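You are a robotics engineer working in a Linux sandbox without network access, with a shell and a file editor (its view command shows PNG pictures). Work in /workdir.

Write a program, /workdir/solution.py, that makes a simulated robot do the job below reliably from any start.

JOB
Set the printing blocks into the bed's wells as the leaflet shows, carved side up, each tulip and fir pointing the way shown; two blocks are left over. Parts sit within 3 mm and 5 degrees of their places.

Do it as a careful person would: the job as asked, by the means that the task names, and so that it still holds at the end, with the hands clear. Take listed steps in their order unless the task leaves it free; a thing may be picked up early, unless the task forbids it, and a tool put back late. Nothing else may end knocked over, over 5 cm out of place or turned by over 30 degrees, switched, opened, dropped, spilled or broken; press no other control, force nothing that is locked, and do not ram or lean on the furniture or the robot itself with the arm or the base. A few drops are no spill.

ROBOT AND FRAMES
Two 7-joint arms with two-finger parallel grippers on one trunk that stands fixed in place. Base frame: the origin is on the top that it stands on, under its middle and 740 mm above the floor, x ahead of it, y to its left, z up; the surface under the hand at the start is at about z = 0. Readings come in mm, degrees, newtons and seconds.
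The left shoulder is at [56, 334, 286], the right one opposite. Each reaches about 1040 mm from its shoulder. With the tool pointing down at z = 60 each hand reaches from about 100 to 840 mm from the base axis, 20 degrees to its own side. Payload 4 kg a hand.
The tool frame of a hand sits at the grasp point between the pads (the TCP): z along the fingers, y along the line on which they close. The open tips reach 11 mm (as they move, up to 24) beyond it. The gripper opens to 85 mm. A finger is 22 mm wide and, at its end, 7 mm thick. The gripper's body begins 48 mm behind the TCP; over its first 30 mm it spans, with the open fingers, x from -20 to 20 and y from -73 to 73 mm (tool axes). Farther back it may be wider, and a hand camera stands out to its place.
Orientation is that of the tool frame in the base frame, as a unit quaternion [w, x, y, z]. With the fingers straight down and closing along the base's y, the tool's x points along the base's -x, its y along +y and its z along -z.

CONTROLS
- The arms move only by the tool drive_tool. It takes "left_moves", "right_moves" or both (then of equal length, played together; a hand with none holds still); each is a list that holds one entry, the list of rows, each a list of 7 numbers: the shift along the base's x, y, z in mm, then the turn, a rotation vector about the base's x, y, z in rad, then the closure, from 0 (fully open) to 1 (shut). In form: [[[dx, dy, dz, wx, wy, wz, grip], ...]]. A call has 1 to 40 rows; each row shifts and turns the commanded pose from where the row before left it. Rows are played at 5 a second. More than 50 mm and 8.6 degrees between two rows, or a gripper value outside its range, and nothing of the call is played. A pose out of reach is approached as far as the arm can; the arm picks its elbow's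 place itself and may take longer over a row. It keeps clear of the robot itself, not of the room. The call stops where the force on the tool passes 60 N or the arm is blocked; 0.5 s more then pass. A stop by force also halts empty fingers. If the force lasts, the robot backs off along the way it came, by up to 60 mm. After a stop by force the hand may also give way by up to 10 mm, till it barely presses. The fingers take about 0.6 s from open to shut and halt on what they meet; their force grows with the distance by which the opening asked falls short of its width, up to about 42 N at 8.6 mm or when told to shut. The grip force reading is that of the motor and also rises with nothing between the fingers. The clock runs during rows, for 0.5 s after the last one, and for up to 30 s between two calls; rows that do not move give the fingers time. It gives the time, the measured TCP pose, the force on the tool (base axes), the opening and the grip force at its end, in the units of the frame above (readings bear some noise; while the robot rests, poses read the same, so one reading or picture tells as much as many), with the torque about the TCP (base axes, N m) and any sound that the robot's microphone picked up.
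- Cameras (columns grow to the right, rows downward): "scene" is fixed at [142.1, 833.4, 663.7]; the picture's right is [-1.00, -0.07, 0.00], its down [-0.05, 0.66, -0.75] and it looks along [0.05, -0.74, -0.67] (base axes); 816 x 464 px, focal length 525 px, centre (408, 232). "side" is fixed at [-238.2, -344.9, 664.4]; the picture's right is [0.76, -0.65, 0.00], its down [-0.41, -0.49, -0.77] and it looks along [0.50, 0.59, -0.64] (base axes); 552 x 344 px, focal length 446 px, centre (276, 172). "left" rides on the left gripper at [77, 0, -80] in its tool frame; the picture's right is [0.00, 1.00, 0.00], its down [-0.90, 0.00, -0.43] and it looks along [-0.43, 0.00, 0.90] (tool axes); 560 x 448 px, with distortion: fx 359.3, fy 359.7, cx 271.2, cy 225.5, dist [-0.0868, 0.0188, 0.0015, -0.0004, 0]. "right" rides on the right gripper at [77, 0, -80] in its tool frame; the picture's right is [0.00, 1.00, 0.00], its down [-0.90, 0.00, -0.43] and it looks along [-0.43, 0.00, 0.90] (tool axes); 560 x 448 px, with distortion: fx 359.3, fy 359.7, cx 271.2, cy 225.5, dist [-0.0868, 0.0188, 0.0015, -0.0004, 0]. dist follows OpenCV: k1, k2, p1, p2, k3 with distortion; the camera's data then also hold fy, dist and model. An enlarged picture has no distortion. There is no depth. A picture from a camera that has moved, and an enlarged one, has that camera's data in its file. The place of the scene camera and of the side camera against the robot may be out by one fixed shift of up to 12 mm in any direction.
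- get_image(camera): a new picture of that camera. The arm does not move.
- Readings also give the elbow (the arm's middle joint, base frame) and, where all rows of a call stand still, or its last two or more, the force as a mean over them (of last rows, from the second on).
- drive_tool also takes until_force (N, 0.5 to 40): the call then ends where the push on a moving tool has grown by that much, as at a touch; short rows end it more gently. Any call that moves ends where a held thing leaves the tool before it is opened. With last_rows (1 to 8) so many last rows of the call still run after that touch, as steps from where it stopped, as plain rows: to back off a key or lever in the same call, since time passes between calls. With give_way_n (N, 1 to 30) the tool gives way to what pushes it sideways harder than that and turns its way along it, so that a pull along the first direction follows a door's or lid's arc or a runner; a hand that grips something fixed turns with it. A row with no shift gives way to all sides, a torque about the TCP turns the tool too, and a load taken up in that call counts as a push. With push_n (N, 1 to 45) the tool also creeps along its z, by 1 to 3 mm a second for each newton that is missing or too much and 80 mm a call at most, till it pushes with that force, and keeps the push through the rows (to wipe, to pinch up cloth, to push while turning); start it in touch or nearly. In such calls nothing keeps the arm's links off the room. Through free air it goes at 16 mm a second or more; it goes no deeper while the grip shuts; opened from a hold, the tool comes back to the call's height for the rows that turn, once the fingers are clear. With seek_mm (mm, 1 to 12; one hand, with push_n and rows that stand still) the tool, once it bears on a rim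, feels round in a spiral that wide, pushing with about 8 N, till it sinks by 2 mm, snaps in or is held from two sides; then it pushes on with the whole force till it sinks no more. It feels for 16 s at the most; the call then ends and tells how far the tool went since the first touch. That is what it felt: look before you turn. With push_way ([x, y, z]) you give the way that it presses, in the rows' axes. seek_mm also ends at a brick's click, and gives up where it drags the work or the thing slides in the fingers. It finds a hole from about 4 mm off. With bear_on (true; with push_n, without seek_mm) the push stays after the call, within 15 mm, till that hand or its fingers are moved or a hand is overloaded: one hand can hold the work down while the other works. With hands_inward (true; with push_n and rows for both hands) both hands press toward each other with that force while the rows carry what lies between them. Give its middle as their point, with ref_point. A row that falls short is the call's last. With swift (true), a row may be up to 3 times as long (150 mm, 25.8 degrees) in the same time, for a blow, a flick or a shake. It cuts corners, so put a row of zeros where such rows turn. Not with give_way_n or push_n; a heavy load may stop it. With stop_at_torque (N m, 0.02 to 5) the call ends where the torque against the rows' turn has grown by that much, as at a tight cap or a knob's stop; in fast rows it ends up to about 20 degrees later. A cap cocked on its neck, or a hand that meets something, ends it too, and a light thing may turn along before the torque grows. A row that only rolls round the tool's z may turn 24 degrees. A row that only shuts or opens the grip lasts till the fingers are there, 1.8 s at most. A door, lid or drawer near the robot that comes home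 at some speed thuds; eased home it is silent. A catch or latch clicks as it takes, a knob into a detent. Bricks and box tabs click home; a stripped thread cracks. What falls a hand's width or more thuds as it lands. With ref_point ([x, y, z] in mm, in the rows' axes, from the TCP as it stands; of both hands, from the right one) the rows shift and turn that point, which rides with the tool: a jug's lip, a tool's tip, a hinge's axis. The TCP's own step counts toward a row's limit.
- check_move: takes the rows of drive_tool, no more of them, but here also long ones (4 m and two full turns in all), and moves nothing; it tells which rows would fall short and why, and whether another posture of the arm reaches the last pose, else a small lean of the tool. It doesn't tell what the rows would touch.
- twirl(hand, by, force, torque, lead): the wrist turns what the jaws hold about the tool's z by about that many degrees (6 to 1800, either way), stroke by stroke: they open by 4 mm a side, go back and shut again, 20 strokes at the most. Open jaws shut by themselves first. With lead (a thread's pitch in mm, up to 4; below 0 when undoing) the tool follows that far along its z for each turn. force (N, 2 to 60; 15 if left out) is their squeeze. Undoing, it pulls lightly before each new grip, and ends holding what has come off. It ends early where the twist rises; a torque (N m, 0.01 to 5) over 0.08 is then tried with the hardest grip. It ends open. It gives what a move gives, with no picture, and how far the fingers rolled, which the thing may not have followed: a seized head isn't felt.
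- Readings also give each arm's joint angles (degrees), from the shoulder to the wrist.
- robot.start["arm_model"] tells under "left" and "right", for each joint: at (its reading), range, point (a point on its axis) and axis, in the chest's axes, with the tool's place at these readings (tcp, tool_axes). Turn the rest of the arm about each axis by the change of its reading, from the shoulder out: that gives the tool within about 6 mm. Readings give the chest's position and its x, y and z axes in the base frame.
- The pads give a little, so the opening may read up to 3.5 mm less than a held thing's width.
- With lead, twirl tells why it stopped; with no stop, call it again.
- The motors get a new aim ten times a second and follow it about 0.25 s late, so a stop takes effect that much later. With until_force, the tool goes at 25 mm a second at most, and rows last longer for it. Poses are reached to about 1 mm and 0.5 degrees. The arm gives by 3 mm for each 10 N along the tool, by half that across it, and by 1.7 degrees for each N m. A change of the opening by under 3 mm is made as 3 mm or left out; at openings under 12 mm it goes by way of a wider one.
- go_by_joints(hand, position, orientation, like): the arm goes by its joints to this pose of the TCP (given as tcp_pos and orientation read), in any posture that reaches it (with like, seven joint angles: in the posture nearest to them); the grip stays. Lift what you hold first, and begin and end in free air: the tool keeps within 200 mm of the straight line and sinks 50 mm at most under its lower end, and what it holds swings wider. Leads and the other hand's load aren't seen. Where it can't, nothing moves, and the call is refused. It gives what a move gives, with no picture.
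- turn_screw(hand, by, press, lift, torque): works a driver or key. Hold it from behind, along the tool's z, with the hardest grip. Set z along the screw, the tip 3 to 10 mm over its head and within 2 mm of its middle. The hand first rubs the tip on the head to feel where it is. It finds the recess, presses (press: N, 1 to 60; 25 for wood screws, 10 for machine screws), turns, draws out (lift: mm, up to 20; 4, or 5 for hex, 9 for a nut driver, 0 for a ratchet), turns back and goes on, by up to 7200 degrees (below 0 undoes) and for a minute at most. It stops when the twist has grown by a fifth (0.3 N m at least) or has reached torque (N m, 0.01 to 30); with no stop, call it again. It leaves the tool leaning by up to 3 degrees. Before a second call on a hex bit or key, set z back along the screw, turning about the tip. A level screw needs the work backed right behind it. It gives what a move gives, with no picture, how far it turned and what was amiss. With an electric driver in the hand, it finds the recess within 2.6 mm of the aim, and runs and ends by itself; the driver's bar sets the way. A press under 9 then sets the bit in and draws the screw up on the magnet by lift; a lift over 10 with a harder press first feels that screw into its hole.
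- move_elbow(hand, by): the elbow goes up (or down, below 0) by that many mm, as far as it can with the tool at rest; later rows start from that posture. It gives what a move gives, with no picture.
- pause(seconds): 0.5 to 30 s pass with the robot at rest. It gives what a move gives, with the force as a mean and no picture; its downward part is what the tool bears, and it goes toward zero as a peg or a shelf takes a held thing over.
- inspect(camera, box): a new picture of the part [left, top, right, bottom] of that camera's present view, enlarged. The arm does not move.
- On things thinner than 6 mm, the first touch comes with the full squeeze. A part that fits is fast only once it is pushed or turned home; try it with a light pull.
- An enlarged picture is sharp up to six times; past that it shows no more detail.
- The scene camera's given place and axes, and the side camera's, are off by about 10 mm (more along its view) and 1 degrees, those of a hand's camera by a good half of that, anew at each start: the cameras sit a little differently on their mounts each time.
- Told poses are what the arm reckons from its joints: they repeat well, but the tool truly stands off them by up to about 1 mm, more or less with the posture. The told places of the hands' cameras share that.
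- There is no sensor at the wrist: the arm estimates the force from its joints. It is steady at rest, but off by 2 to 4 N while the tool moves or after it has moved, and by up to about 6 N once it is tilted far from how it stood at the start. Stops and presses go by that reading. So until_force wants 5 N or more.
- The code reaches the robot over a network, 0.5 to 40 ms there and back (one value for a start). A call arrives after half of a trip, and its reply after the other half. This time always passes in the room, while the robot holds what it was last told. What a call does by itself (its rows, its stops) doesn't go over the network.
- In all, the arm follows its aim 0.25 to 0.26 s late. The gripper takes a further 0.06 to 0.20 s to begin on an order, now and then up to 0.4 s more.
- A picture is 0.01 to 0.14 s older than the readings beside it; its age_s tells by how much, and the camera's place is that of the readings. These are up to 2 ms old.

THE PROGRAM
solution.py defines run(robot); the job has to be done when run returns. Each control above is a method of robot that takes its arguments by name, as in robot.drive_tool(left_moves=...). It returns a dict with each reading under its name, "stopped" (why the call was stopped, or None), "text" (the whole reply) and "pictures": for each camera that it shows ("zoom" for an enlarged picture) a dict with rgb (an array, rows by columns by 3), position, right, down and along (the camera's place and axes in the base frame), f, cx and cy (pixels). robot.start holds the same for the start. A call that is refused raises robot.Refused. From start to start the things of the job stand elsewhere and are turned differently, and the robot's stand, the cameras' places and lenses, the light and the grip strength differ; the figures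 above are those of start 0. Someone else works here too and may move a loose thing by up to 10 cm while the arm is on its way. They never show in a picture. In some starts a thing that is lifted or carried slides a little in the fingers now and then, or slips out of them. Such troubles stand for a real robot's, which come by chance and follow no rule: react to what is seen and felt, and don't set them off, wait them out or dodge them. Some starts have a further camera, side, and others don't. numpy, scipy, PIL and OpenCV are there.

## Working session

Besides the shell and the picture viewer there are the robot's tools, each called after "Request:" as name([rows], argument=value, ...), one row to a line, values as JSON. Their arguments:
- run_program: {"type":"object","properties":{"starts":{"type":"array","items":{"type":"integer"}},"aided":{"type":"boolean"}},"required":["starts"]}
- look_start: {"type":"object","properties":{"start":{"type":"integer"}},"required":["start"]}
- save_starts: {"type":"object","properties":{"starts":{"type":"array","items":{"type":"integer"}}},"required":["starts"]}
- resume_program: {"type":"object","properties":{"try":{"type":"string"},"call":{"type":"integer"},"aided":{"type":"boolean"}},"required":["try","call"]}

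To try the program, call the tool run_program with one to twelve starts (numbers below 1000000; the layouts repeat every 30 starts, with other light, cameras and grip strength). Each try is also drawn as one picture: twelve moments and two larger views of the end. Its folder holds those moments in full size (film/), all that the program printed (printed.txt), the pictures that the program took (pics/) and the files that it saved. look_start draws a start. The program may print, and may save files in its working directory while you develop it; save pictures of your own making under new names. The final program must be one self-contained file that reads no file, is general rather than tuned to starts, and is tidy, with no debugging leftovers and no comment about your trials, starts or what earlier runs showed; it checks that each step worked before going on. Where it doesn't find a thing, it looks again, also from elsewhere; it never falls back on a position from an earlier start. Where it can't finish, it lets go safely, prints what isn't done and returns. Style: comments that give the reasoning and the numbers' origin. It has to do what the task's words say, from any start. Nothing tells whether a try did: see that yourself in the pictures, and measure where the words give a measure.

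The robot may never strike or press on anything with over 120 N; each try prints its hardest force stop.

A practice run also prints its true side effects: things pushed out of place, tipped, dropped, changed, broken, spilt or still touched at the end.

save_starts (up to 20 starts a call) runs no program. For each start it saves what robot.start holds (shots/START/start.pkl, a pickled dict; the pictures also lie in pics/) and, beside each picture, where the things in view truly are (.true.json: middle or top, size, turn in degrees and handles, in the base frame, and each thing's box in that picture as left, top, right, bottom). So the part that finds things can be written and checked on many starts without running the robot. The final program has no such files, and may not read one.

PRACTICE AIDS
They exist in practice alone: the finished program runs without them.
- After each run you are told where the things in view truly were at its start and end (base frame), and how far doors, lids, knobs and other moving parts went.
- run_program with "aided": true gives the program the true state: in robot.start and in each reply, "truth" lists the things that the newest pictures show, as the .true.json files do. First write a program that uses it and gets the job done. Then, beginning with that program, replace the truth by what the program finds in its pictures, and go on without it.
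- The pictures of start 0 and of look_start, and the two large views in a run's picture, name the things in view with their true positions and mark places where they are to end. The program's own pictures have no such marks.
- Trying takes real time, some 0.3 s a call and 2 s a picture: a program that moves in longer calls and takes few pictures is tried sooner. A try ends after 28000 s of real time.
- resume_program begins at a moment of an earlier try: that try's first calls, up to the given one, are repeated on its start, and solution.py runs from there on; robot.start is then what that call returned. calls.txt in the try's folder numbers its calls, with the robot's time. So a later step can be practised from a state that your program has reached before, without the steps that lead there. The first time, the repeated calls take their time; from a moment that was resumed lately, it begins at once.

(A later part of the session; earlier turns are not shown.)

```bash
cd /workdir && cat src/c_arm.py && cat src/exp.py
```

```text
# ---- The robot and what it has to keep clear of ----

# Link lengths from robot.start["arm_model"].
UPPER_ARM, FOREARM, WRIST_TO_TCP = 420.8, 314.3, 309.5
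# The elbow's range lets the wrist be 244 to 735 mm from the shoulder; some reserve is kept.
NEAREST, FARTHEST = 252.0, 724.0
# The joints' ranges, with the third and the fifth kept short of a flip.
JOINT_BOUNDS = np.array([172, 124, 115, 146, 115, 116, 173])
# The fingers' ends lie this far beyond the TCP on a block (measured by touch), and are this wide.
FINGER_TIP, FINGER_WIDTH = 22.3, 22.0
# The hand as balls (x, y, z, radius) in the tool frame. The first rows are fingers and load.
HAND = np.array([
    (0, 0, 14, 20), (0, 28, 9, 14), (0, -28, 9, 14), (0, 32, -15, 17), (0, -32, -15, 17),
    (0, 42, -45, 24), (0, -42, -45, 24), (0, 30, -75, 28), (0, -30, -75, 28),  # linkage
    (0, 0, -100, 40), (0, 0, -135, 42), (0, 0, -180, 40), (0, 0, -225, 46), (0, 0, -268, 52),
    (0, 0, -310, 55),  # gripper body and wrist
    (80, 0, -97, 22), (55, 24, -151, 33), (55, -24, -151, 33), (-42, 0, -97, 24),  # camera, boxes
], float)
FINGER_BALLS = 5
SQUEEZE = 18.0  # by so much a ball may stand out from the part that it covers
# Balls along the forearm and the upper arm, as shares of the way from the elbow.
FOREARM_BALLS, UPPER_ARM_BALLS = np.linspace(0, 0.8, 5), np.linspace(0.15, 0.75, 5)
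RADII = np.concatenate([HAND[:, 3], [62, 55, 50, 48, 48], np.full(5, 52)])
# Rods (start, end, radius): the foot, plate, pole and head of the mast between the arms.
MAST = [((0, 0, 0), (0, 0, 40), 50), ((-82, 0, 90), (42, 0, 90), 34),
        ((0, 0, 100), (-165, 0, 880), 17), ((-200, 0, 920), (-150, 0, 920), 70)]
# The tool pointing straight down with its camera toward +x.
DOWN = np.diag([1.0, -1.0, -1.0])
# Largest row, a little under the limits of drive_tool (mm, degrees).
ROW_SHIFT, ROW_TURN = 44.0, 7.6
# Routes are planned in states: azimuth and radius of the wrist about the shoulder, height of the
# TCP, spin of the camera from outward, lean and roll. A straight line between two states keeps the
# wrist in reach and the last joint off its stop, which lies at a spin of 180 degrees.
STATE_RANGE = (-160, 200, 70, -155, -35, 0), (160, 700, 480, 155, 30, 0)
STATE_ROW = np.array([6, ROW_SHIFT, ROW_SHIFT, 9, ROW_TURN, ROW_TURN])  # about one row of each


def from_rods(points, rods):
    """Distance of points from the nearest rod's surface."""
    gaps = []
    for start, end, radius in rods:
        offset, line = points - start, np.subtract(end, start)
        share = np.clip(offset @ line / (line @ line), 0, 1)
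        gaps.append(norm(offset - share[..., None] * line) - radius)
    return np.min(gaps, axis=0)


def from_balls(balls, others):
    """Least gap between each arm posture in `balls` and any posture in `others`."""
    others, radii = others.reshape(-1, 3), np.resize(RADII, others.size // 3)
    squares = np.sum(balls ** 2, axis=-1)[..., None] + np.sum(others ** 2, axis=-1) - 2 * balls @ others.T
    return ((np.sqrt(np.maximum(squares, 0)) - radii).min(axis=-1) - RADII).min(axis=-1)


class Room:
    """The bed, the leaflet and the wall, as far as they are known."""

    def __init__(self):
        self.bed = self.leaflet = None
        self.margin = 45.0  # the fixed cameras place the leaflet only to about 35 mm

    def from_leaflet(self, points):
        """Distance from the wedge of the sheet and its prop; never more than the true one."""
        x, y, z = np.moveaxis(carry(inverse(self.leaflet), points), -1, 0)
        sin, cos = np.sin(np.radians(SHEET_SLANT)), np.cos(np.radians(SHEET_SLANT))
        side_view = np.maximum.reduce([z * cos - x * sin, -x, x - LEAFLET_DEPTH, z - SHEET_LENGTH * sin])
        beyond_end = abs(y) - SHEET_HALF
        return np.where((side_view > 0) & (beyond_end > 0), np.hypot(side_view, beyond_end),
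                        np.maximum(side_view, beyond_end))

    def gaps(self, balls):
        """For each ball of an arm: the room left sideways, and above what lies on the table."""
        depth = carry(inverse(self.bed), balls)[..., 0]
        # Along the wall stand cops and ledgers, up to 150 mm high.
        back = np.maximum(WALL - 110 - depth, balls[..., 2] - 170)
        around = np.minimum.reduce([self.from_leaflet(balls) - self.margin, WALL - depth, back])
        floor = MOTIF_TOP + WELL_FLOOR * over_bed(self.bed, balls, RADII)
        return around - RADII, balls[..., 2] - RADII - floor - 4


def paced(poses, stride=1.0):
    """Rows (shift, turn) that follow a chain of poses, speeding up and slowing down gently."""
    rotations = Rotation.from_matrix(poses[:, :3, :3])
    turns = np.degrees((rotations[1:] * rotations[:-1].inv()).magnitude())
    needs = np.maximum(norm(np.diff(poses[:, :3, 3], axis=0)) / ROW_SHIFT, turns / ROW_TURN) / stride
    clock = np.cumsum([0, *(needs + 1e-6)])
    count = int(np.ceil(clock[-1])) + 2
    speed = np.minimum(np.minimum(np.arange(count), np.arange(count)[::-1]) + 1, 3)
    ticks = np.minimum(np.cumsum([0, *speed]) * clock[-1] / speed.sum(), clock[-1])
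    places = np.column_stack([np.interp(ticks, clock, values) for values in poses[:, :3, 3].T])
    turned = Slerp(clock, rotations)(ticks)
    return np.column_stack([np.diff(places, axis=0), (turned[1:] * turned[:-1].inv()).as_rotvec()])


def rows_between(states, others):
    return norm((states[:, None] - others) / STATE_ROW)


def along_trail(trail, count):
    """So many evenly spread states along a chain of straight lines."""
    clock = np.cumsum([0, *norm(np.diff(trail, axis=0) / STATE_ROW) + 1e-9])
    return np.column_stack([np.interp(np.linspace(0, clock[-1], count), clock, values) for values in trail.T])


def tips_of(tree):
    return np.array([trail[-1] for trail in tree])


def grow(tree, aims, free):
    """Add to a tree (a list of trails) a free step of up to eight rows toward each aim."""
    nearest = rows_between(aims, tips_of(tree)).argmin(axis=1)
    starts = tips_of(tree)[nearest]
    steps = (aims - starts) / np.maximum(norm((aims - starts) / STATE_ROW) / 8, 1)[:, None]
    lines = starts[:, None] + np.linspace(0.1, 1, 10)[:, None] * steps[:, None]
    reached = free(lines).cumprod(axis=1).sum(axis=1)
    tree += [np.vstack([tree[index], line[count - 1]]) for index, line, count in zip(nearest, lines, reached) if count]


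def straightened(trail, free):
    """A trail with its corners cut as far as is free, from both ends in turn."""
    for _ in range(4):
        knots = np.vstack([trail[:1], np.stack([(trail[:-1] + trail[1:]) / 2, trail[1:]], axis=1).reshape(-1, 6)])
        kept = [0]
        while kept[-1] < len(knots) - 1:
            clear = free(np.linspace(knots[kept[-1]], knots[kept[-1] + 1:], 30, axis=1)).all(axis=1)
            kept.append(kept[-1] + 1 + np.flatnonzero(clear).max(initial=0))
        trail = knots[kept[::-1]]
    return trail


class Arm:
    """One arm: its reach, its routes, its gripper and its camera."""

    def __init__(self, robot, name, readings, room):
        self.robot, self.name, self.readings, self.room = robot, name, readings, room
        self.other = None
        self.model = {key: np.array(value) for key, value in robot.start["arm_model"][name].items()}
        self.chest = frame(np.transpose(robot.start["chest axes"]), robot.start["chest position"])
        foot, shoulder = carry(self.chest, self.model["point"][:2])
        self.shoulder = np.array([*foot[:2], shoulder[2]])
        self.column = [(self.shoulder * [1, 1, 0], self.shoulder, 46),
                       (self.shoulder - [0, 0, 25], self.shoulder + [0, 0, 15], 62)]
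        first = View(robot.start["pictures"][name])
        self.cast = first.cast
        # The camera's told place on the tool, and the correction that calibration finds for it.
        self.eye = inverse(self.pose) @ first.told
        self.mount = np.eye(4)
        self.bed = None  # as this arm reckons it: the two differ by up to 2 mm
        self.closure, self.loaded = 0.0, False
        self.dice = np.random.default_rng(0)

    def reading(self, key):
        return self.readings[f"{self.name}_{key}"]

    @property
    def pose(self):
        rotation = Rotation.from_quat(np.roll(self.reading("orientation"), -1))
        return frame(rotation.as_matrix(), self.reading("tcp_pos"))

    # -- The arm with its elbow on top --

    def states_of(self, poses):
        wrist = carry(poses, [(0, 0, -WRIST_TO_TCP)])[:, 0] - self.shoulder
        heading, lean, roll = Rotation.from_matrix(poses[:, :3, :3] @ DOWN).as_euler("ZYX", degrees=True).T
        return np.column_stack([bearing(wrist), norm(wrist[:, :2]), poses[:, 2, 3],
                                wrap(heading - bearing(wrist)), lean, roll])

    def poses_of(self, states):
        azimuth, radius, height, spin, lean, roll = states.T
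        rotations = turn("ZYX", np.column_stack([azimuth + spin, lean, roll])) @ DOWN
        outward = np.column_stack([np.cos(np.radians(azimuth)), np.sin(np.radians(azimuth))])
        places = self.shoulder[:2] + radius[:, None] * outward + WRIST_TO_TCP * rotations[:, :2, 2]
        return frame(rotations, np.column_stack([places, height]))

    def wrist_and_elbow(self, poses):
        wrist = carry(poses, [(0, 0, -WRIST_TO_TCP)])[:, 0]
        span, line = norm(wrist - self.shoulder)[:, None], unit(wrist - self.shoulder)
        along = (UPPER_ARM ** 2 - FOREARM ** 2 + span ** 2) / (2 * span)
        up = unit([0, 0, 1] - line * line[:, 2:])
        return wrist, self.shoulder + along * line + np.sqrt(np.maximum(UPPER_ARM ** 2 - along ** 2, 0)) * up

    def balls(self, poses, elbows=None):
        wrist, highest = self.wrist_and_elbow(poses)
        elbow = (highest if elbows is None else np.asarray(elbows))[:, None]
        return np.concatenate([carry(poses, HAND[:, :3]),
                               elbow + FOREARM_BALLS[:, None] * (wrist[:, None] - elbow),
                               elbow + UPPER_ARM_BALLS[:, None] * (self.shoulder - elbow)], axis=1)

    def hinge(self, poses):
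        """The axis about which the wrist bends, times the sine of that bend."""
        wrist, elbow = self.wrist_and_elbow(poses)
        return np.cross(unit(wrist - elbow), poses[:, :3, 2])

    def present_balls(self):
        return self.balls(self.pose[None], [self.reading("elbow")])

    def slack(self, poses, working=False):
        """For each pose, the room (mm or degrees) left to each limit of the arm and of the room.

        While `working`, the fingers may be down among the blocks.
        """
        around, above = self.room.gaps(self.balls(poses))
        wrist, elbow = self.wrist_and_elbow(poses)
        span, outward = norm(wrist - self.shoulder), unit((wrist - self.shoulder) * [1, 1, 0])
        bend = np.degrees(np.arccos(np.clip(np.sum(unit(wrist - elbow) * poses[:, :3, 2], axis=1), -1, 1)))
        # Two joints line up, and the arm may flip over, where the upper arm stands upright and
        # where the wrist straightens. So the one has to lean forward and the other to bend inward.
        forward = np.sum((elbow - self.shoulder) * outward, axis=1)
        inward = np.degrees(np.sum(self.hinge(poses) * np.cross([0, 0, 1], outward), axis=1))
        return np.column_stack([around.min(axis=1), above[:, FINGER_BALLS * working:].min(axis=1), span - NEAREST,
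                                FARTHEST - span, 110 - bend, forward - 50, inward - 5, 165 - abs(bearing(outward))])

    def ease(self, poses, elbows=None):
        """For each pose, the room left to the robot's trunk and to the last joint's stop.

        The robot guards these limits itself, and the balls are too large by up to SQUEEZE, so
        going under zero by that much is worth a question to check_move.
        """
        balls = self.balls(poses, elbows)
        trunk = from_rods(balls, MAST + self.other.column) - RADII - 6
        own = from_rods(balls[:, :len(HAND)], self.column) - HAND[:, 3] - 6
        return np.min([trunk.min(axis=1), own.min(axis=1), 1.5 * (158 - abs(self.states_of(poses)[:, 3]))], axis=0)

    def comfort(self, poses, working=False):
        """Zero for poses that are plainly free, up to SQUEEZE below for doubtful ones, else -inf."""
        twist = bearing(-np.einsum("nij,ni->nj", poses[:, :3, 1::-1], self.hinge(poses)))  # of the last joint
        ease = np.minimum(np.minimum(self.ease(poses), 1.5 * (158 - abs(twist))), 0)
        return np.where((self.slack(poses, working).min(axis=1) > 0) & (ease > -SQUEEZE), ease, -np.inf)

    def effort(self, starts, goals):
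        """About how many rows lie between poses."""
        one, other = self.states_of(starts), self.states_of(goals)
        heading = abs(other[:, 0] + other[:, 3] - one[:, 0] - one[:, 3])
        return np.maximum(norm(goals[:, :3, 3] - starts[:, :3, 3]) / ROW_SHIFT, heading / ROW_TURN)

    def free_test(self, ends, wary):
        """A test that passes states with room to all limits, and to the other arm if `wary`.

        Near an end that lacks some room, a state may lack as much.
        """
        def margins(states):
            poses = self.poses_of(states)
            # A block on its side stands higher than `slack` reckons, so a route doesn't dip.
            columns = [self.slack(poses), self.ease(poses), states[:, 2] - min(*ends[:, 2], 110 if self.loaded else 85)]
            if wary:
                columns.append(from_balls(self.balls(poses), self.other.present_balls()) - 25)
            if self.loaded:
                # A block is carried low and well inside the table, where it comes to no harm if it slips.
                depth = carry(inverse(self.room.bed), poses[:, :3, 3])[:, 0]
                columns += [200 - states[:, 2], depth - TABLE_BACK - 105]
            return np.column_stack(columns)

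        def free(states):
            flat = states.reshape(-1, 6)
            least = (np.clip(2 - rows_between(flat, ends) / 6, 0, 1)[..., None] * lacking).min(axis=1)
            return np.all(margins(flat) >= least - 2, axis=1).reshape(states.shape[:-1])

        lacking = np.minimum(margins(ends), 0)
        return free

    def aims(self, tree):
        """Random states, half of them close to the tree, for it to find its way out of tight places."""
        near = self.dice.choice(tips_of(tree), 20) + 3 * STATE_ROW * self.dice.normal(size=(20, 6))
        return np.vstack([np.clip(near, *STATE_RANGE), self.dice.uniform(*STATE_RANGE, size=(20, 6))])

    def route(self, goal, wary, direct=True):
        """A chain of free poses to a goal, or None. Trees grow from both ends till they meet."""
        ends = self.states_of(np.array([self.pose, goal]))
        free = self.free_test(ends, wary)
        if direct and free(along_trail(ends, 50)).all():
            return self.poses_of(along_trail(ends, 50))
        trees = [ends[:1]], [ends[1:]]
        for count in range(30):
            one, other = trees[count % 2], trees[1 - count % 2]
            grow(one, self.aims(one), free)
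            grow(other, tips_of(one[-30:]), free)
            lengths = [np.array([norm(np.diff(trail, axis=0) / STATE_ROW).sum() for trail in tree]) for tree in trees]
            totals = np.where(rows_between(*map(tips_of, trees)) < 0.3, np.add.outer(*lengths), np.inf)
            if np.isfinite(totals.min()):
                first, second = np.unravel_index(totals.argmin(), totals.shape)
                trail = np.vstack([trees[0][first], trees[1][second][::-1]])
                return self.poses_of(along_trail(straightened(trail, free) if direct else trail, 70))
        return None

    # -- The arm as it will really move --

    def kinematics(self, joints):
        """The tool's pose, and a point on each joint's axis with its direction."""
        link, points, axes = self.chest, [], []
        for angle, point, axis in zip(joints - self.model["at"], self.model["point"], self.model["axis"]):
            points.append(carry(link, point))
            axes.append(link[:3, :3] @ axis)
            rotation = cv2.Rodrigues(np.radians(angle) * unit(axis))[0]
            link = link @ frame(rotation, point - rotation @ point)
        return link @ frame(self.model["tool_axes"].T, self.model["tcp"]), np.array(points), np.array(axes)

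    def foresee(self, poses):
        """The arm's balls along a chain of poses, and for how many poses all is well.

        drive_tool turns the joints by the least that it can (metres against radians), which swings
        the elbow aside by up to a third of the hand's spin: toward the wall, it may be.
        """
        joints, track, elbows = np.array(self.reading("joint angles"), float), [], []
        for pose in poses:
            for _ in range(2):
                tool, points, axes = self.kinematics(joints)
                jacobian = np.vstack([np.cross(axes, tool[:3, 3] - points).T / 1000, axes.T])
                error = [*(pose[:3, 3] - tool[:3, 3]) / 1000, *cv2.Rodrigues(pose[:3, :3] @ tool[:3, :3].T)[0][:, 0]]
                damped = jacobian @ jacobian.T + 1e-5 * np.eye(6)
                joints = joints + np.degrees(jacobian.T @ np.linalg.solve(damped, error))
            track.append(joints)
            elbows.append(points[3])
        balls = self.balls(poses, elbows)
        margins = np.column_stack([self.room.gaps(balls)[0][:, len(HAND):].min(axis=1) - 10,
                                   self.ease(poses, elbows) + SQUEEZE, JOINT_BOUNDS - np.abs(track)])
        well = np.all(margins >= np.minimum(margins[0] - 2, 0), axis=1)
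        return balls, len(poses) if well.all() else int(well.argmin())

    # -- Moves --

    def call(self, control, **arguments):
        reply = getattr(self.robot, control)(**arguments)
        self.readings.update(reply)
        if self.loaded and self.reading("gripper_width") < 30:
            self.loaded = False
            raise Astray("it slipped out of the fingers")
        return reply

    def moves(self, rows):
        return {f"{self.name}_moves": [[[*map(float, row), float(self.closure)] for row in rows]]}

    def allows(self, poses):
        """Ask the robot, which knows its own limits best, whether it can follow these poses."""
        chain = np.array([self.pose, *poses])
        rows = paced(chain, max(1.0, len(paced(chain)) / 36))
        try:
            return "fall short" not in self.robot.check_move(**self.moves(rows))["text"]
        except self.robot.Refused:
            return False

    def follow(self, poses, **options):
        """Drive from the measured pose through poses; False if a stop ended the move."""
        rows = paced(np.array([self.pose, *poses]))
        for part in np.array_split(rows, -(-len(rows) // 40)):
            if self.call("drive_tool", **self.moves(part), **options)["stopped"]:
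                return False
        return True

    def is_at(self, goal):
        return norm(goal[:3, 3] - self.pose[:3, 3]) < 6 and angle_between(goal, self.pose) < 3

    def travel(self, goal, then=(), yielding=False):
        """Go to a pose through free air, so that the poses `then` can follow.

        The other arm makes way, unless this one is `yielding` to it. Where the elbow would swing
        too far, the way is taken in legs, with the elbow lifted between them.
        """
        wary, refusals = yielding, 0
        for attempt in range(8):
            self.lift_elbow(15 if attempt else 35)
            route = self.route(goal, wary, direct=refusals < 2)
            if route is None or refusals > 3:
                break
            chain = np.array([*route, *then])
            balls, count = self.foresee(chain)
            if count < len(chain):
                if not attempt and self.swivel() > 15:
                    continue
                chain = route = route[:min(count, len(route)) * 3 // 4 + 1]
                if self.effort(route[:1], route[-1:])[0] < 2:
                    refusals += not self.untangle()
                    continue
            if not (yielding or self.other.make_way(balls[len(chain) - 1::-3])):
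                wary, refusals = True, refusals + 1 + wary
            elif not self.allows(chain):
                refusals += 1
            elif not (self.follow(route) and self.is_at(route[-1])):
                raise Trouble(f"the {self.name} arm did not arrive")
            elif self.is_at(goal):
                return
        raise Trouble(f"the {self.name} arm found no way")

    def make_way(self, swept):
        """Park clear of the postures that the other arm is about to take; False if there's no place."""
        if from_balls(self.present_balls(), swept)[0] > 30:
            return True
        tree = [self.states_of(self.pose[None])]
        free = self.free_test(tree[0], True)
        for _ in range(12):
            grow(tree, self.aims(tree), free)
        parks = self.poses_of(tips_of(tree))
        gaps = from_balls(self.balls(parks), swept)
        room = np.minimum(self.room.gaps(self.balls(parks))[0].min(axis=1), self.ease(parks))
        # Away from the bed is best, as the other arm keeps coming back to it.
        merit = (np.minimum(gaps, 200) + 0.25 * np.minimum(norm(parks[:, :2, 3] - self.room.bed[:2, 3]), 550)
                 + np.minimum(room, 60) - 3 * self.effort(self.pose[None], parks))
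        for index in [index for index in np.argsort(-merit) if gaps[index] > 45][:12:4]:
            with suppress(Trouble):
                self.travel(parks[index], yielding=True)
            if from_balls(self.present_balls(), swept)[0] > 30:
                return True
        return False

    def swivel(self):
        """By how many degrees the elbow has swung aside from the top."""
        (wrist,), (highest,) = self.wrist_and_elbow(self.pose[None])
        line = unit(wrist - self.shoulder)
        one, other = (unit(np.cross(line, elbow - self.shoulder)) for elbow in (highest, self.reading("elbow")))
        return np.degrees(np.arccos(np.clip(one @ other, -1, 1)))

    def lift_elbow(self, tolerance):
        """Lift the elbow if it has swung aside by more than so many degrees."""
        rise = self.wrist_and_elbow(self.pose[None])[1][0, 2] - self.reading("elbow")[2]
        if self.swivel() > tolerance and rise > 6:
            with suppress(self.robot.Refused):
                self.call("move_elbow", hand=self.name, by=float(rise + 10))

    def untangle(self):
        """Bring back the plain posture if the shoulder or the wrist has flipped; True if it did."""
        joints = self.reading("joint angles")
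        if max(abs(joints[2]), abs(joints[4])) < 100:
            return False
        # The joints swing the hand wide, so this is done high up and far from the trunk.
        azimuth, _, _, spin, _, _ = self.states_of(self.pose[None])[0]
        turns = np.clip(azimuth + np.arange(-60, 61, 15), -120, 120)
        places = self.poses_of(np.array([(angle, 430, 220, np.clip(spin, -90, 90), 0, 0) for angle in turns]))
        balls = self.balls(places)
        place = places[np.minimum(self.room.gaps(balls)[0].min(axis=1), self.ease(places)).argmax()]
        route = self.route(place, True)
        if route is not None and self.allows(route):
            self.follow(route)
        azimuth, _, height, spin, _, _ = self.states_of(self.pose[None])[0]
        way = self.model["axis"][0, 2]  # the two arms count these joints in opposite senses
        if height > 150:
            with suppress(self.robot.Refused):
                self.call("go_by_joints", hand=self.name, position=self.reading("tcp_pos"),
                          orientation=self.reading("orientation"),
                          like=[float(way * azimuth), 20.0, 0.0, 100.0, 0.0, 60.0, float(way * spin)])
                return True
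        return False

    def open_to(self, opening):
        self.closure, self.loaded = 1 - opening / 85, False
        self.call("drive_tool", **self.moves(np.zeros((1, 6))))

    def grip(self):
        """Shut the fingers; True if they hold a block (its width may read 3.5 mm short)."""
        self.open_to(0)
        self.loaded = 33 < self.reading("gripper_width") < 41
        return self.loaded

    # -- Camera --

    def look(self):
        return View(self.robot.get_image(camera=self.name)["pictures"][self.name], self.mount, self.cast)

    def zoom(self, view, points):
        """An enlarged picture of the part of the present view that holds these points."""
        pixels = np.clip(view.pixels(points), 0, view.size)
        box = [int(value) for value in (*pixels.min(axis=0), *pixels.max(axis=0))]
        return View(self.robot.inspect(camera=self.name, box=box)["pictures"]["zoom"], self.mount, self.cast)

    def tool_in(self, view):
        """The tool's pose at the moment of a picture."""
        return view.told @ inverse(self.eye)

    def in_sight(self, eyes, points):
        """Where neither the robot's trunk nor the leaflet stands between eyes and points."""
        rays = np.array([eyes + share * (points - eyes) for share in np.linspace(0, 0.9, 12)])
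        trunk = from_rods(rays, MAST + self.column + self.other.column)
        return np.minimum(trunk, self.room.from_leaflet(rays)).min(axis=0) > 8

    def viewpoints(self, point, distance):
        """Free tool poses that show a point a little above the middle, where no finger hides it."""
        rotations = turn("ZY", list(product(range(0, 360, 15), (-55, -40, -25, -12, 0, 12)))) @ DOWN
        aim = carry(self.eye, distance * unit(np.array([0, -0.15, 1])))
        poses = frame(rotations, point - rotations @ aim)
        return poses[(self.comfort(poses) == 0) & self.in_sight((poses @ self.eye)[:, :3, 3], point)]




# ======== insertion experiment ========
def _rock(r, tw=1.5, n=11, turns=1):
    return np.diff([np.zeros(6), *([r * np.cos(a), r * np.sin(a), 0, 0, 0, np.radians(tw) * np.sin(2.5 * a)]
                                   for a in np.linspace(0, 2 * np.pi * turns, n)), np.zeros(6)], axis=0)
def _work(job):
    job.survey()
    res = open("exp.txt", "w")
    def fetch():
        while True:
            plan = job.plan_for(0)
            if plan is None: job.search("tulip"); continue
            if plan.well is None: job.carry_out(plan); continue
            try:
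                hold = job.take(plan)
                plan.arm.travel(lifted(plan.target @ hold, plan.target), then=[plan.target @ hold])
                return plan, hold
            except Astray:
                job.locate("tulip", plan.arm.pose[:3, 3] * [1, 1, 0])
    plan = None
    for off in ((1.6, 0), (-1.6, 0), (0, 1.6), (-2.4, 0), (2.4, 0), (1.4, -1.4)):
        for strategy in "ABCD":
            try:
                if plan is None: plan, hold = fetch()
                arm = plan.arm
                view = arm.look(); before = hold; hold = job.measure_held(arm, view, "tulip", hold)
                goal = job.bed_in(arm, view, arm.pose @ inverse(hold)) @ inverse(arm.bed) @ plan.target @ hold
                ax = unit(goal[:3, 1] * [1, 1, 0]); fw = np.cross(ax, [0, 0, 1]); fw *= np.sign(fw @ goal[:3, 0])
                true = goal; goal = frame(position=off[0] * fw + off[1] * ax) @ goal
                z = lambda: round((arm.pose @ inverse(hold))[2, 3] - WELL_FLOOR, 1)
                arm.follow([raised(goal, 30), raised(goal, 13)], until_force=20); t0 = _J["clock"]; zs = []
                push = lambda rows, n, **k: (arm.call("drive_tool", **arm.moves(rows), push_n=n, push_way=[0, 0, -1], **k), zs.append(z()))
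                if strategy == "A":
                    arm.follow([raised(goal, 10), raised(goal, -3)], until_force=20); zs.append(z())
                    if z() > 1.5: push(_rock(1.5), 12)
                else:
                    arm.follow([raised(goal, 10), raised(goal, 4)], until_force=20); zs.append(z())
                    F = (np.array(arm.reading("ft_force")) @ np.array([fw, ax, [0, 0, 1]]).T).round(), (np.array(arm.reading("moment")) @ np.array([fw, ax, [0, 0, 1]]).T * 100).round()
                    zs.append(F)
                    if z() > 5.2:
                        if strategy == "B": push(_rock(2.2, n=13), 5)
                        if strategy == "C": push(np.zeros((3, 6)), 8, seek_mm=3)
                        if strategy == "D":
                            for a in np.radians([0, 180, 90, 270, 45, 225, 135, 315]):
                                g = frame(position=1.5 * (np.cos(a) * fw + np.sin(a) * ax)) @ goal
                                arm.follow([raised(goal, 9.5), raised(g, 9.5), raised(g, 4)], until_force=20); zs.append(z())
                                if z() <= 5.2: break
                    if 1.0 < z() <= 5.2: arm.follow([raised(arm.pose, -2.5 - z())], until_force=20); zs.append(z())
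                t1 = _J["clock"]; at = (arm.pose[:3, 3] - true[:3, 3]) @ np.array([fw, ax]).T
                arm.follow([raised(arm.pose, 15), raised(true, CARRY - WELL_FLOOR)])
                v = arm.look(); tool = arm.tool_in(v); across = abs(np.round(hold[:3, 1]))
                s, p = fit_block(v, "tulip", tool @ inverse(hold), [*(6 - 5.5 * across), *(0.3 + 8 * across)], (14, 9, 6, 4, 2.5, 1.5))
                piv = angle_between(p, tool @ inverse(hold))
                print(off, strategy, *zs, "time %.1f" % (t1 - t0), "at", at, "pivot %.1f dz %.1f" % (piv, p[2, 3] - (tool @ inverse(hold))[2, 3]), file=res, flush=True)
                if piv > 2.5 or abs(p[2, 3] - (tool @ inverse(hold))[2, 3]) > 2.5:
                    job.set_aside(arm, "tulip", plan.hold); plan = None
            except (Astray, Trouble) as e:
                print(off, strategy, "LOST", e, file=res, flush=True)
                if plan.arm.loaded: job.set_aside(plan.arm, "tulip", plan.hold)
                else: plan.arm.follow([raised(plan.arm.pose, 40)]); job.locate("tulip", plan.arm.pose[:3, 3] * [1, 1, 0])
                plan = None
    if plan: job.set_aside(plan.arm, "tulip", plan.hold)
Job.work = _work
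```

```bash
cd /workdir && sed -n 236,345p src/e_job.py; cat src/d_plan.py
```

```text
        again = any(norm(place - point) < 50 for place, _ in self.looks)
        with suppress(Trouble):
            view = self.look_at(point, 210 if again else 340)
            self.notice(self.active, view)

    def obstacles(self, block=None):
        return self.seated() + [other.pose for other in self.blocks if other is not block]

    def votes(self, views):
        """Maps of the wood that no known block, nor the leaflet, nor the bed's brass explains."""
        table = lattice(np.linspace(TABLE_BACK + 15, WALL, 30), np.linspace(15 - TABLE_SIDE, TABLE_SIDE - 15, 50))
        sheet = lattice(np.linspace(-8, SHEET_LENGTH, 20), np.linspace(-SHEET_HALF - 8, SHEET_HALF + 8, 20))
        brass = np.array(list(product((-BED_BACK - 2, BED_FRONT + 1), np.linspace(-BED_SIDE, BED_SIDE, 11), (0, 22))))
        solids = [carry(sheet_of(self.room.leaflet), sheet), carry(self.room.bed, brass),
                  *(carry(pose, BLOCK_CORNERS) for pose in self.obstacles())]
        solids += [np.linspace(start, end, 12)[:, None] + 0.8 * radius * corners((-1, -1, 0), (1, 1, 0))
                   for start, end, radius in self.trunk]
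        return [votes_for(view, carry(self.room.bed, table), solids) for view in views]

    def fallen_at(self, point, views, sought):
        """The block whose body fills the unexplained wood at a point, or None if the views don't settle it."""
        views = [view for view in views
                 if view.shows(point, 20) and view.pixels(point)[1] < CLEAR_OF_FINGERS * view.size[1]]
        if len(views) < 4:
            return None
        votes = self.votes(views)
        body = fit_body(views, votes, point, self.room.bed, self.obstacles())
        # A true fit gets about 0.95. Sheen lowers that, but more views leave less room for a false one.
        if agreement(views, votes, body) < 1.0 - 0.04 * len(views):
            return None
        return Block(*with_motif(views, votes, body, sought), 400.0)

    def locate(self, kind, place):
        """Find a block that has gone astray near a place: by its motif if level, else by its outline."""
        self.looks = [look for look in self.looks if norm(look[0] - place) > 200]
        self.seen &= norm(CELLS - place) > 150
        known, views, aim = self.count(kind), [], None
        for _ in range(9):
            with suppress(Trouble):
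                views.append(self.look_at(place, 320, 0) if aim is None else self.look_at(aim, 260, 0))
                self.notice(self.active, views[-1], astray=kind)
                aim, strength = strongest_vote(views, self.votes(views), place)
                if strength < 0.25 + 0.15 * len(views):
                    aim = None
                elif block := self.fallen_at(aim, views, kind):
                    self.blocks.append(block)
                    self.sift_hints()
                    aim = None
                if aim is None and len(views) >= (2 if self.count(kind) > known else 6):
                    return

    def count(self, kind):
        """How many blocks of a kind are known, loose or seated."""
        return (sum(block.kind == kind for block in self.blocks)
                + sum(self.pattern[well][0] == kind for well in self.filled))

    # -- Planning --

    def grasps(self, block, choice):
        """(cost, arm, hold, opening) for each of these holds that an arm can take on a block."""
        choice = choice[(block.pose @ choice)[:, 2, 2] < -0.6]
        tools = block.pose @ choice
        wide, narrow = (fingers_fit(tools, opening, self.room.bed, self.obstacles(block)) for opening in (WIDE, NARROW))
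        off_centre = np.maximum(norm(carry(tools, [(0, 0, FINGER_TIP - INSET)])[:, 0] - middle_of(block.pose)) - 5, 0)
        hovers = backed(tools, HOVER)
        for arm in self.arms:
            hidden = ~arm.in_sight((hovers @ arm.eye)[:, :3, 3], carry(block.pose, (0, 0, MOTIF_TOP)))
            cost = (self.detour(arm, hovers) + strain(arm, tools, block.pose)
                    + 0.3 * abs(arm.states_of(tools)[:, 4:]).sum(axis=1) + off_centre + 8 * ~wide + 80 * hidden)
            for failed in (pose for other, pose in self.failed if other is arm):
                # A marker far out on the hand tells apart places, sides and leans alike.
                cost += 100 * (norm(carry(tools, [(100, 0, -200)])[:, 0] - carry(failed, (100, 0, -200))) < 25)
                cost += 15 * (apart(failed, block.pose) < 40)  # after a few failures the other arm has a go
            for index in np.flatnonzero(narrow & np.isfinite(cost)):
                yield cost[index], arm, choice[index], WIDE if wide[index] else NARROW

    def direct_plans(self, block, well):
        """The ways to take a block to a well in one grasp."""
        turns = (0, 90, 180, 270) if block.kind in FOURFOLD else (0,)
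        for cost, arm, hold, opening in self.grasps(block, WELL_HOLDS):
            targets = np.array([self.seat(well, arm.bed) @ level(0, 0, 0, yaw) for yaw in turns])
            total = cost + arm.effort((block.pose @ hold)[None], targets @ hold) + strain(arm, targets @ hold, targets)
            if np.isfinite(total.min()):
                yield Plan(total.min(), arm, block, hold, opening, targets[total.argmin()], well)

    def free_spots(self, start, end):
        """Middles of bare patches of table, those nearest to the way between two poses first."""
        patches = cv2.erode(self.bare.astype(np.uint8), np.ones((5, 5), np.uint8)) > 0
        spots = CELLS[::2, ::2][(patches & self.open_cells(50))[::2, ::2]]
        return spots[np.argsort(norm(spots - start[:3, 3]) + 1.3 * norm(spots - end[:3, 3]))]

    def varied_grasps(self, block):
        """The best few grasps for setting a block down elsewhere, no two of them much alike."""
        grasps = [(cost + release(hold)[1], arm, hold, opening)
                  for cost, arm, hold, opening in self.grasps(block, ALL_HOLDS)]
        chosen = []
        for cost, arm, hold, opening in sorted(grasps, key=lambda grasp: grasp[0]):
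            if len(chosen) == 10 or cost == np.inf:
                break
            if all(other[1] is not arm or angle_between(other[2], hold) > 10 for other in chosen):
                chosen.append((cost, arm, hold, opening))
        return chosen

    def relay_plans(self, block, well=None):
        """The ways to move a block to a free spot, from which one grasp takes it to the well if given."""
        firsts = self.varied_grasps(block)
        ends = [release(hold)[0] for _, _, hold, _ in firsts]
        seconds = []
        for arm in self.arms if well is not None else ():
            seat = self.seat(well, arm.bed)
# ---- Grasps ----

HOVER = 70.0  # backed off this far along the fingers, the camera has the block in mid-picture
CARRY = 56.0  # a carried block's bottom passes 18 mm over seated blocks, and has little way to fall
INSET = 6.0  # the middle of the touching part of a pad, from its end
# Seated blocks stand 18 mm apart, which leaves room for a finger at the narrow opening only.
WIDE, NARROW = 56.0, 46.0

# `hold` is the tool's pose in the block's frame, `target` the pose that the block is to get, and
# `well` is None for a move to a free spot.
Plan = namedtuple("Plan", "cost arm block hold opening target well")


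@dataclass(eq=False)
class Block:
    kind: str
    pose: np.ndarray
    seen_from: float  # the camera's distance; the nearer, the better the pose


def backed(poses, by):
    return poses @ level(0, 0, -by)


def lifted(tools, block):
    """The tool's poses with a block, now at this pose, raised to carrying height."""
    return raised(tools, max(CARRY - carry(block, BLOCK_CORNERS)[..., 2].min(), 30))


def holds(leans, pinches):
    """Tool poses that pinch a block from each side. A negative lean lifts the camera.

    `pinches(lean)` lists places for the pads: along the block's faces, and up from its bottom.
    """
    side, lean, along, height = np.array([(side, lean, *pinch) for side in (0, 90, 180, 270)
                                          for lean in leans for pinch in pinches(np.radians(lean))]).T
    rotations = turn("ZY", np.column_stack([side, lean])) @ DOWN
    places = np.column_stack([along * np.cos(np.radians(side)), along * np.sin(np.radians(side)), height])
    return frame(rotations, places - (FINGER_TIP - INSET) * rotations[:, :, 2])


# For a well the fingers' corners stay 11 mm up the block, 3 mm over the bed's top; and at a lean
# over 12 degrees the camera sees the held block too flatly to measure it.
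WELL_HOLDS = holds((0, -15, -25, -35, 12),
                   lambda lean: [(0, 11 + INSET * np.cos(lean) + FINGER_WIDTH / 2 * abs(np.sin(lean)))])
# Holds from all round, for a block that has fallen or that lies hard by the arm's own base.
ALL_HOLDS = holds(np.arange(-27, 28) * 6.5, lambda _: product((0, -8, 8, -15, 15), (6.5, 11.5, 17)))


def side_and_lean(hold):
    side = 90 * round(bearing(hold[:3, 1]) / 90) + 90
    fingers = turn("z", -side) @ hold[:3, 2]
    return side, np.degrees(np.arctan2(-fingers[0], -fingers[2]))


def pinched(hold):
    """A hold after the shutting pads have centred the block and squared it up."""
    side, lean = side_and_lean(hold)
    return level(0, 0, 0, side) @ frame(turn("y", lean) @ DOWN, turn("z", -side) @ hold[:3, 3] * [1, 0, 1])


def release(hold):
    """The block's pose over a level place as it is let go from a hold, and the cost of that way.

    So low, the hand can lean only from -45 to 30 degrees. But a block that stands on an edge drops
    onto its bottom from up to 57 degrees, and onto its side from up to 30. One that is upside down
    is therefore laid on its side first.
    """
    side, lean = side_and_lean(hold)
    for rest, leeway in ((0, 46), (90, 20), (-90, 20), (180, 46)):
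        wanted = wrap(lean + rest)
        hand = np.clip(wanted, -45, 30)
        if abs(wanted - hand) <= leeway:
            break
    rotation = turn("ZYZ", (side, hand - lean, -side))
    lowest = (BLOCK_CORNERS @ rotation.T)[:, 2].min()
    pose = frame(rotation, [0, 0, -lowest] - rotation @ BODY_MIDDLE * [1, 1, 0])
    clear = carry(pose @ hold, finger_points(2 * BLOCK_HALF))[:, 2].min() > 2
    return pose, abs(rest) + 0.5 * abs(wanted - hand) if clear else np.inf


def strain(arm, tools, block):
    """The cost of working at these tool poses, on a block that lies at this pose; inf if barred."""
    return -4 * np.min([arm.comfort(tools, working=True), arm.comfort(backed(tools, HOVER)),
                        arm.comfort(lifted(tools, block))], axis=0)


@lru_cache(None)
def finger_points(opening):
    """Points on and in both fingers, which are 7 mm thick at the end and 15 mm at 30 mm from it."""
    x, share, back, side = np.array(list(product(np.linspace(-11, 11, 6), (0, 0.5, 1), range(0, 45, 5), (-1, 1)))).T
    return np.column_stack([x, side * (opening / 2 + share * (7 + 0.27 * back)), FINGER_TIP - back])


def fingers_fit(tools, opening, bed, blocks):
    """At which tool poses the open fingers keep 2 mm from the table, the bed and these blocks."""
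    points = carry(tools, finger_points(opening))
    free = points[..., 2] > 2 + BED_TOP * over_bed(bed, points, 3)
    for block in blocks:
        if norm(tools[:, :2, 3] - block[:2, 3]).min() < 110:
            local = abs(carry(inverse(block), points) - [0, 0, MOTIF_TOP / 2])
            free &= (local - [BLOCK_HALF, BLOCK_HALF, MOTIF_TOP / 2]).max(axis=-1) > 2
    return free.all(axis=1)


def turned_like(pose, model):
    """The pose of a fourfold block, turned by quarters to be most like another."""
    return pose @ level(0, 0, 0, 90 * round(yaw_of(inverse(pose) @ model) / 90))
```

```bash
cd /workdir && cat src/a_base.py; cat runs/025*/exp.txt
```

```text
"""Set the printing blocks into the bed's wells as the leaflet shows.

The program finds the bed and the leaflet, reads the leaflet's FROM ABOVE panel, and fills the
wells column by column, the order of the leaflet's steps. A well has only 0.5 mm of play a side,
so each hand camera is first calibrated on the bed, and block and well are measured in one picture
just before the block goes in. A block that no single grasp can take to its well is first moved to
a free spot. Lengths are in mm, angles in degrees, poses are 4 x 4 matrices in the base frame.
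"""
from collections import namedtuple
from contextlib import suppress
from dataclasses import dataclass
from functools import cached_property, lru_cache
from itertools import islice, product

import cv2
import numpy as np
from scipy.optimize import least_squares
from scipy.spatial.transform import Rotation, Slerp

# ---- The things of the job, as measured in calibrated close-ups and by touch ----

# Block frame: origin in the middle of the bottom face, x the way the motif points, z up.
BLOCK_HALF, BODY_TOP, MOTIF_MIDDLE, MOTIF_TOP = 19.0, 23.0, 24.5, 26.0
# Left half of each motif's outline, from its tip back; two motifs repeat theirs round the middle.
HALF_OUTLINE = {
    "tulip": [(15.9, 0), (15.0, 1.15), (12.9, 2.35), (10.4, 3.15), (8.6, 3.4), (11.2, 6.65),
              (12.25, 9.05), (12.3, 10.35), (11.1, 10.7), (8.2, 10.15), (4.7, 8.45), (2.1, 6.4),
              (0.15, 3.85), (-1.1, 1.35), (-15.9, 1.35)],
    "fir": [(16.3, 0), (5.4, 7.0), (5.4, 3.5), (-3.1, 10.9), (-3.1, 4.9), (-12.0, 14.9),
            (-12.0, 2.05), (-16.5, 2.05)],
    "rosette": [(15.95, 0), (15.3, 1.05), (13.55, 2.1), (11.2, 2.85), (8.5, 2.85), (5.8, 2.05),
                (4.3, 1.05), (3.6, 0)],
    "lozenge": [(15.7, 0), (8.8, 6.9), (1.9, 0)],
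}
REPEATS = {"tulip": 1, "fir": 1, "rosette": 8, "lozenge": 4}
# The colour channel in which a motif is darkest against the pale wood.
MOTIF_CHANNEL = {"tulip": 1, "fir": 0, "rosette": 0, "lozenge": 2}
# A quarter turn leaves these motifs as they are.
FOURFOLD = ("rosette", "lozenge")

# Bed frame: origin on the table under the middle of the wells, x toward the brass strip.
BED_TOP, WELL_FLOOR, WELL_HALF, PITCH = 20.0, 12.0, 19.5, 56.0
BED_BACK, BED_FRONT, BED_SIDE = -104.0, 110.0, 125.0
# Four columns of three from left to right, every second one dropped by half a pitch.
WELLS = [((1.25 - row - column % 2 / 2) * PITCH, (1.5 - column) * PITCH)
         for column in range(4) for row in range(3)]
# The wall stands some 465 mm behind the bed's middle, and a picture frame juts out from it.
WALL = 430.0
TABLE_BACK, TABLE_SIDE = -385.0, 700.0  # the table's edges on the robot's side, and left and right

# Leaflet frame: origin in the middle of the sheet's foot, x away from the reader, z up.
SHEET_HALF, SHEET_LENGTH, SHEET_SLANT, LEAFLET_DEPTH = 210.0, 306.0, 60.0, 193.0
PANEL = (66.0, -124.0)  # middle of the FROM ABOVE panel: up the sheet, and to the left


class Trouble(Exception):
    """A step has not worked; the text says which."""


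class Astray(Exception):
    """A block is neither in the fingers nor at a known place; the text says why."""


# ---- Poses ----

def turn(axes, degrees):
    return Rotation.from_euler(axes, degrees, degrees=True).as_matrix()


def frame(rotation=np.eye(3), position=(0.0, 0.0, 0.0)):
    """A pose, or a stack of them."""
    rotation, position = np.asarray(rotation), np.asarray(position)
    pose = np.zeros(np.broadcast_shapes(rotation.shape[:-2], position.shape[:-1]) + (4, 4))
    pose[..., :3, :3], pose[..., :3, 3], pose[..., 3, 3] = rotation, position, 1.0
    return pose


def level(x, y, z=0.0, yaw=0.0):
    c, s = np.cos(np.radians(yaw)), np.sin(np.radians(yaw))
    return np.array([[c, -s, 0, x], [s, c, 0, y], [0, 0, 1, z], [0, 0, 0, 1.0]])


def nudge(six):
    """The pose of a shift and a rotation vector in degrees."""
    return frame(Rotation.from_rotvec(six[..., 3:], degrees=True).as_matrix(), six[..., :3])


def raised(pose, by):
    return level(0, 0, by) @ pose


def carry(pose, points):
    """Points of a frame (or of a stack of frames) in the frame's parent."""
    points = np.asarray(points, float)
    if pose.ndim == 2:
        return points @ pose[:3, :3].T + pose[:3, 3]
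    return points @ np.swapaxes(pose[:, :3, :3], 1, 2) + pose[:, None, :3, 3]


inverse = np.linalg.inv


def norm(vectors):
    return np.sqrt(np.sum(np.square(vectors), axis=-1))


def unit(vectors):
    return vectors / (norm(vectors)[..., None] + 1e-9)


def wrap(degrees, period=360.0):
    return (degrees + period / 2) % period - period / 2


def bearing(vector):
    return np.degrees(np.arctan2(vector[..., 1], vector[..., 0]))


def yaw_of(pose):
    return bearing(pose[..., :3, 0])


def tilt_of(pose):
    return np.degrees(np.arccos(np.clip(pose[2, 2], -1, 1)))


def angle_between(one, other):
    return np.degrees(Rotation.from_matrix(one[:3, :3].T @ other[:3, :3]).magnitude())


def apart(one, other):
    """How far two poses are apart, seen from above."""
    return norm(one[:2, 3] - other[:2, 3])


def lattice(xs, ys, z=0.0):
    x, y = np.meshgrid(xs, ys, indexing="ij")
    return np.stack([x, y, np.full(x.shape, z)], axis=-1)


def corners(low, high):
    return np.array(list(product(*zip(low, high))), float)


BLOCK_CORNERS = corners((-BLOCK_HALF, -BLOCK_HALF, 0), (BLOCK_HALF, BLOCK_HALF, MOTIF_TOP))
BODY_MIDDLE = np.array([0, 0, BODY_TOP / 2])


def middle_of(block):
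    return carry(block, BODY_MIDDLE)


def about_middle(moves):
    """Moves in a block's frame, turning about its middle instead of its origin."""
    return frame(position=BODY_MIDDLE) @ moves @ frame(position=-BODY_MIDDLE)


def is_level(block):
    """Whether a block stands flat, carved side up, on the table or in a well or on the bed."""
    return tilt_of(block) < 4 and block[2, 3] < BED_TOP + 4


def over_bed(bed, points, margin=0.0):
    local = carry(inverse(bed), points)
    return ((local[..., 0] > BED_BACK - margin) & (local[..., 0] < BED_FRONT + margin)
            & (abs(local[..., 1]) < BED_SIDE + margin))


def sheet_of(leaflet):
    """The printed side's frame: x up the sheet, y to the reader's left, z out of the paper."""
    return leaflet @ frame(turn("y", -SHEET_SLANT))


(1.6, 0) A 0.2 time 1.2 at [0.7 0.2] pivot 0.6 dz 1.0
(1.6, 0) B 4.4 (array([-1.,  1.,  1.]), array([  2.,  -2., -11.])) 0.8 time 2.3 at [0.6 0.1] pivot 0.7 dz 0.6
(1.6, 0) C 3.9 (array([-1.,  1., -1.]), array([-1., -3., -8.])) 0.5 time 2.3 at [ 0.6 -0. ] pivot 0.6 dz 0.6
(1.6, 0) D 4.2 (array([-1.,  1., -1.]), array([ 42.,  -2., -10.])) 0.8 time 2.3 at [ 0.5 -0.5] pivot 0.9 dz 0.6
(-1.6, 0) A 4.0 1.4 time 4.2 at [-1.2  0.4] pivot 10.8 dz 4.8
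(-1.6, 0) B 7.2 (array([ 2., -0.,  3.]), array([-9., -2., -6.])) 0.4 time 4.5 at [-0.5  0.1] pivot 0.5 dz 1.1
(-1.6, 0) C 7.4 (array([ 3., -0.,  5.]), array([ 12.,   0., -20.])) 0.6 time 4.8 at [-0.6 -0.3] pivot 0.3 dz 0.7
(-1.6, 0) D 8.4 (array([ 2., -2.,  6.]), array([2., 3., 8.])) 7.5 7.4 0.1 time 4.6 at [-1.   0.3] pivot 9.9 dz 5.9
(0, 1.6) A 0.8 time 1.3 at [-0.4  0.9] pivot 1.3 dz 1.3
(0, 1.6) B 4.5 (array([-0., -3.,  1.]), array([-31.,   3.,  -1.])) 0.7 time 2.3 at [0.1 0.9] pivot 1.6 dz 1.5
(0, 1.6) C 4.5 (array([ 1., -2.,  0.]), array([-15.,   4.,   4.])) 0.8 time 2.3 at [0.2 0.8] pivot 1.4 dz 1.1
(0, 1.6) D 4.6 (array([-1., -1., -1.]), array([ 3., 21., 14.])) 0.8 time 2.3 at [-0.2  0.6] pivot 1.2 dz 1.2
(-2.4, 0) A 2.1 1.7 time 4.2 at [-1.6 -0.3] pivot 9.5 dz 4.9
(-2.4, 0) B 8.4 (array([1., 1., 8.]), array([-15.,  -3.,  -1.])) 8.3 time 4.5 at [-4.4 -1.1] pivot 1.1 dz 1.3
(-2.4, 0) C 8.5 (array([-0., -1.,  7.]), array([-12.,   0.,  15.])) 0.5 time 7.5 at [ 0.1 -0.1] pivot 0.6 dz 1.5
(-2.4, 0) D 8.3 (array([1., 1., 8.]), array([-24.,  -0.,  -2.])) 5.7 4.3 0.8 time 4.6 at [-2.2 -0.1] pivot 9.5 dz 6.3
(-2.4, 0) D LOST it slipped out of the fingers
(2.4, 0) A 2.9 1.9 time 4.2 at [1.2 0.1] pivot 13.8 dz 2.6
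(2.4, 0) B 8.8 (array([-2.,  0., 11.]), array([50., -2., 19.])) 8.8 time 4.5 at [3.9 0.7] pivot 0.8 dz 0.9
(2.4, 0) C 9.1 (array([-1.,  1.,  8.]), array([33.,  9.,  4.])) 0.8 time 5.3 at [ 0.  -0.6] pivot 1.8 dz 0.7
(2.4, 0) D 9.0 (array([ 0., -1., 11.]), array([30., -4., 10.])) 8.2 5.6 0.7 time 4.6 at [1.9 0.2] pivot 2.1 dz 0.3
(1.4, -1.4) A LOST the held block is not as expected
(1.4, -1.4) B 8.8 (array([ 1., -0., 12.]), array([ 61., -10.,  13.])) 1.1 0.9 time 5.6 at [ 0.9 -0.1] pivot 1.1 dz 0.9
(1.4, -1.4) C 4.6 (array([-2.,  1.,  2.]), array([43.,  3.,  8.])) 1.5 time 2.3 at [ 0.8 -0.5] pivot 0.6 dz 0.4
(1.4, -1.4) D 8.7 (array([-1.,  0., 10.]), array([  9., -24.,  20.])) 8.3 1.6 1.3 time 4.6 at [ 1.1 -0.5] pivot 1.1 dz 0.4
(1.6, 0) A 6.6 6.3 time 4.5 at [ 1.8 -0.6] pivot 3.9 dz 2.1
(1.6, 0) B 7.8 (array([ 0., -0.,  4.]), array([-19.,  -1.,  13.])) 0.7 time 4.5 at [0.3 0.2] pivot 0.8 dz 1.9
(1.6, 0) C 6.5 (array([-0.,  1.,  4.]), array([18., -5., 17.])) 0.5 time 8.8 at [ 0.1 -0.2] pivot 0.4 dz 1.5
(1.6, 0) D 4.6 (array([-1., -2.,  1.]), array([-13., -21.,  12.])) 0.7 time 2.3 at [ 1.5 -0.1] pivot 0.3 dz 1.1
(-1.6, 0) A 7.9 7.2 time 4.4 at [-0.9 -0.4] pivot 3.7 dz 0.8
(-1.6, 0) B 5.3 (array([ 2.,  0., -0.]), array([-5., 12., 11.])) 0.2 time 4.5 at [-0.1 -0.4] pivot 0.2 dz 1.0
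(-1.6, 0) C 8.7 (array([1., 2., 7.]), array([  9., -18.,  26.])) 1.5 1.3 time 5.7 at [0.2 0.6] pivot 0.3 dz 0.5
(-1.6, 0) D 8.7 (array([2., 1., 7.]), array([ -6., -32.,  28.])) 8.2 8.0 4.6 1.5 time 5.7 at [ 0.2 -0.4] pivot 13.1 dz 4.9
(0, 1.6) A -0.1 time 1.3 at [0.1 0.2] pivot 0.1 dz 1.0
(0, 1.6) B 5.2 (array([ 4., -2., -0.]), array([ 13., -30.,   1.])) 0.4 time 2.3 at [0.  0.1] pivot 0.1 dz 0.8
(0, 1.6) C 8.3 (array([1., 1., 7.]), array([-22., -28.,  23.])) 1.2 1.1 time 7.7 at [-0.1  0.4] pivot 0.0 dz 0.8
(0, 1.6) D 8.4 (array([1., 2., 9.]), array([-14., -37.,  20.])) 1.8 0.7 time 3.4 at [1.  0.1] pivot 0.1 dz 0.9
(-2.4, 0) A 8.1 7.9 time 4.4 at [-1.5 -0.7] pivot 1.8 dz 0.5
(-2.4, 0) B 8.5 (array([0., 2., 9.]), array([  5., -25.,  20.])) 8.6 time 4.6 at [-1.5 -0.9] pivot 1.9 dz 0.4
(-2.4, 0) C 8.9 (array([1., 1., 7.]), array([-15.,   1.,   2.])) 1.8 1.6 time 8.2 at [0.8 0.1] pivot 1.6 dz -0.4
(-2.4, 0) D 9.0 (array([-0.,  3., 11.]), array([-13.,  -4.,  16.])) 8.7 8.5 4.2 1.1 time 5.7 at [-0.1 -0.5] pivot 13.6 dz 4.9
(2.4, 0) A 2.0 1.9 time 4.3 at [ 1.9 -0.4] pivot 0.4 dz -0.3
(2.4, 0) B 5.5 (array([-2.,  1.,  1.]), array([ 21., -14.,   5.])) 1.6 1.6 time 5.6 at [ 1.8 -0.8] pivot 0.1 dz 0.1
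(2.4, 0) C 5.6 (array([-2.,  0.,  1.]), array([21., -0., 20.])) 1.5 1.3 time 19.6 at [ 1.4 -0. ] pivot 0.2 dz -0.3
(2.4, 0) D 8.5 (array([-1.,  2.,  8.]), array([10.,  3.,  0.])) 8.3 3.3 1.2 time 4.6 at [1.6 0.1] pivot 0.2 dz 0.5
(1.4, -1.4) A 8.7 8.7 time 4.4 at [ 1.8 -3.2] pivot 0.8 dz 1.1
(1.4, -1.4) B 5.0 (array([2., 2., 0.]), array([  3., -21.,   6.])) 1.4 time 2.3 at [ 1.2 -0.5] pivot 0.7 dz 0.9
(1.4, -1.4) C 8.0 (array([1., 3., 6.]), array([ -0., -18.,  15.])) 1.5 1.3 time 4.5 at [ 1.7 -0.5] pivot 0.1 dz 0.6
(1.4, -1.4) D 5.8 (array([ 0.,  1., -0.]), array([-9.,  9., 15.])) 5.5 4.4 1.4 time 4.5 at [ 1.3 -0.7] pivot 0.0 dz 0.3
```

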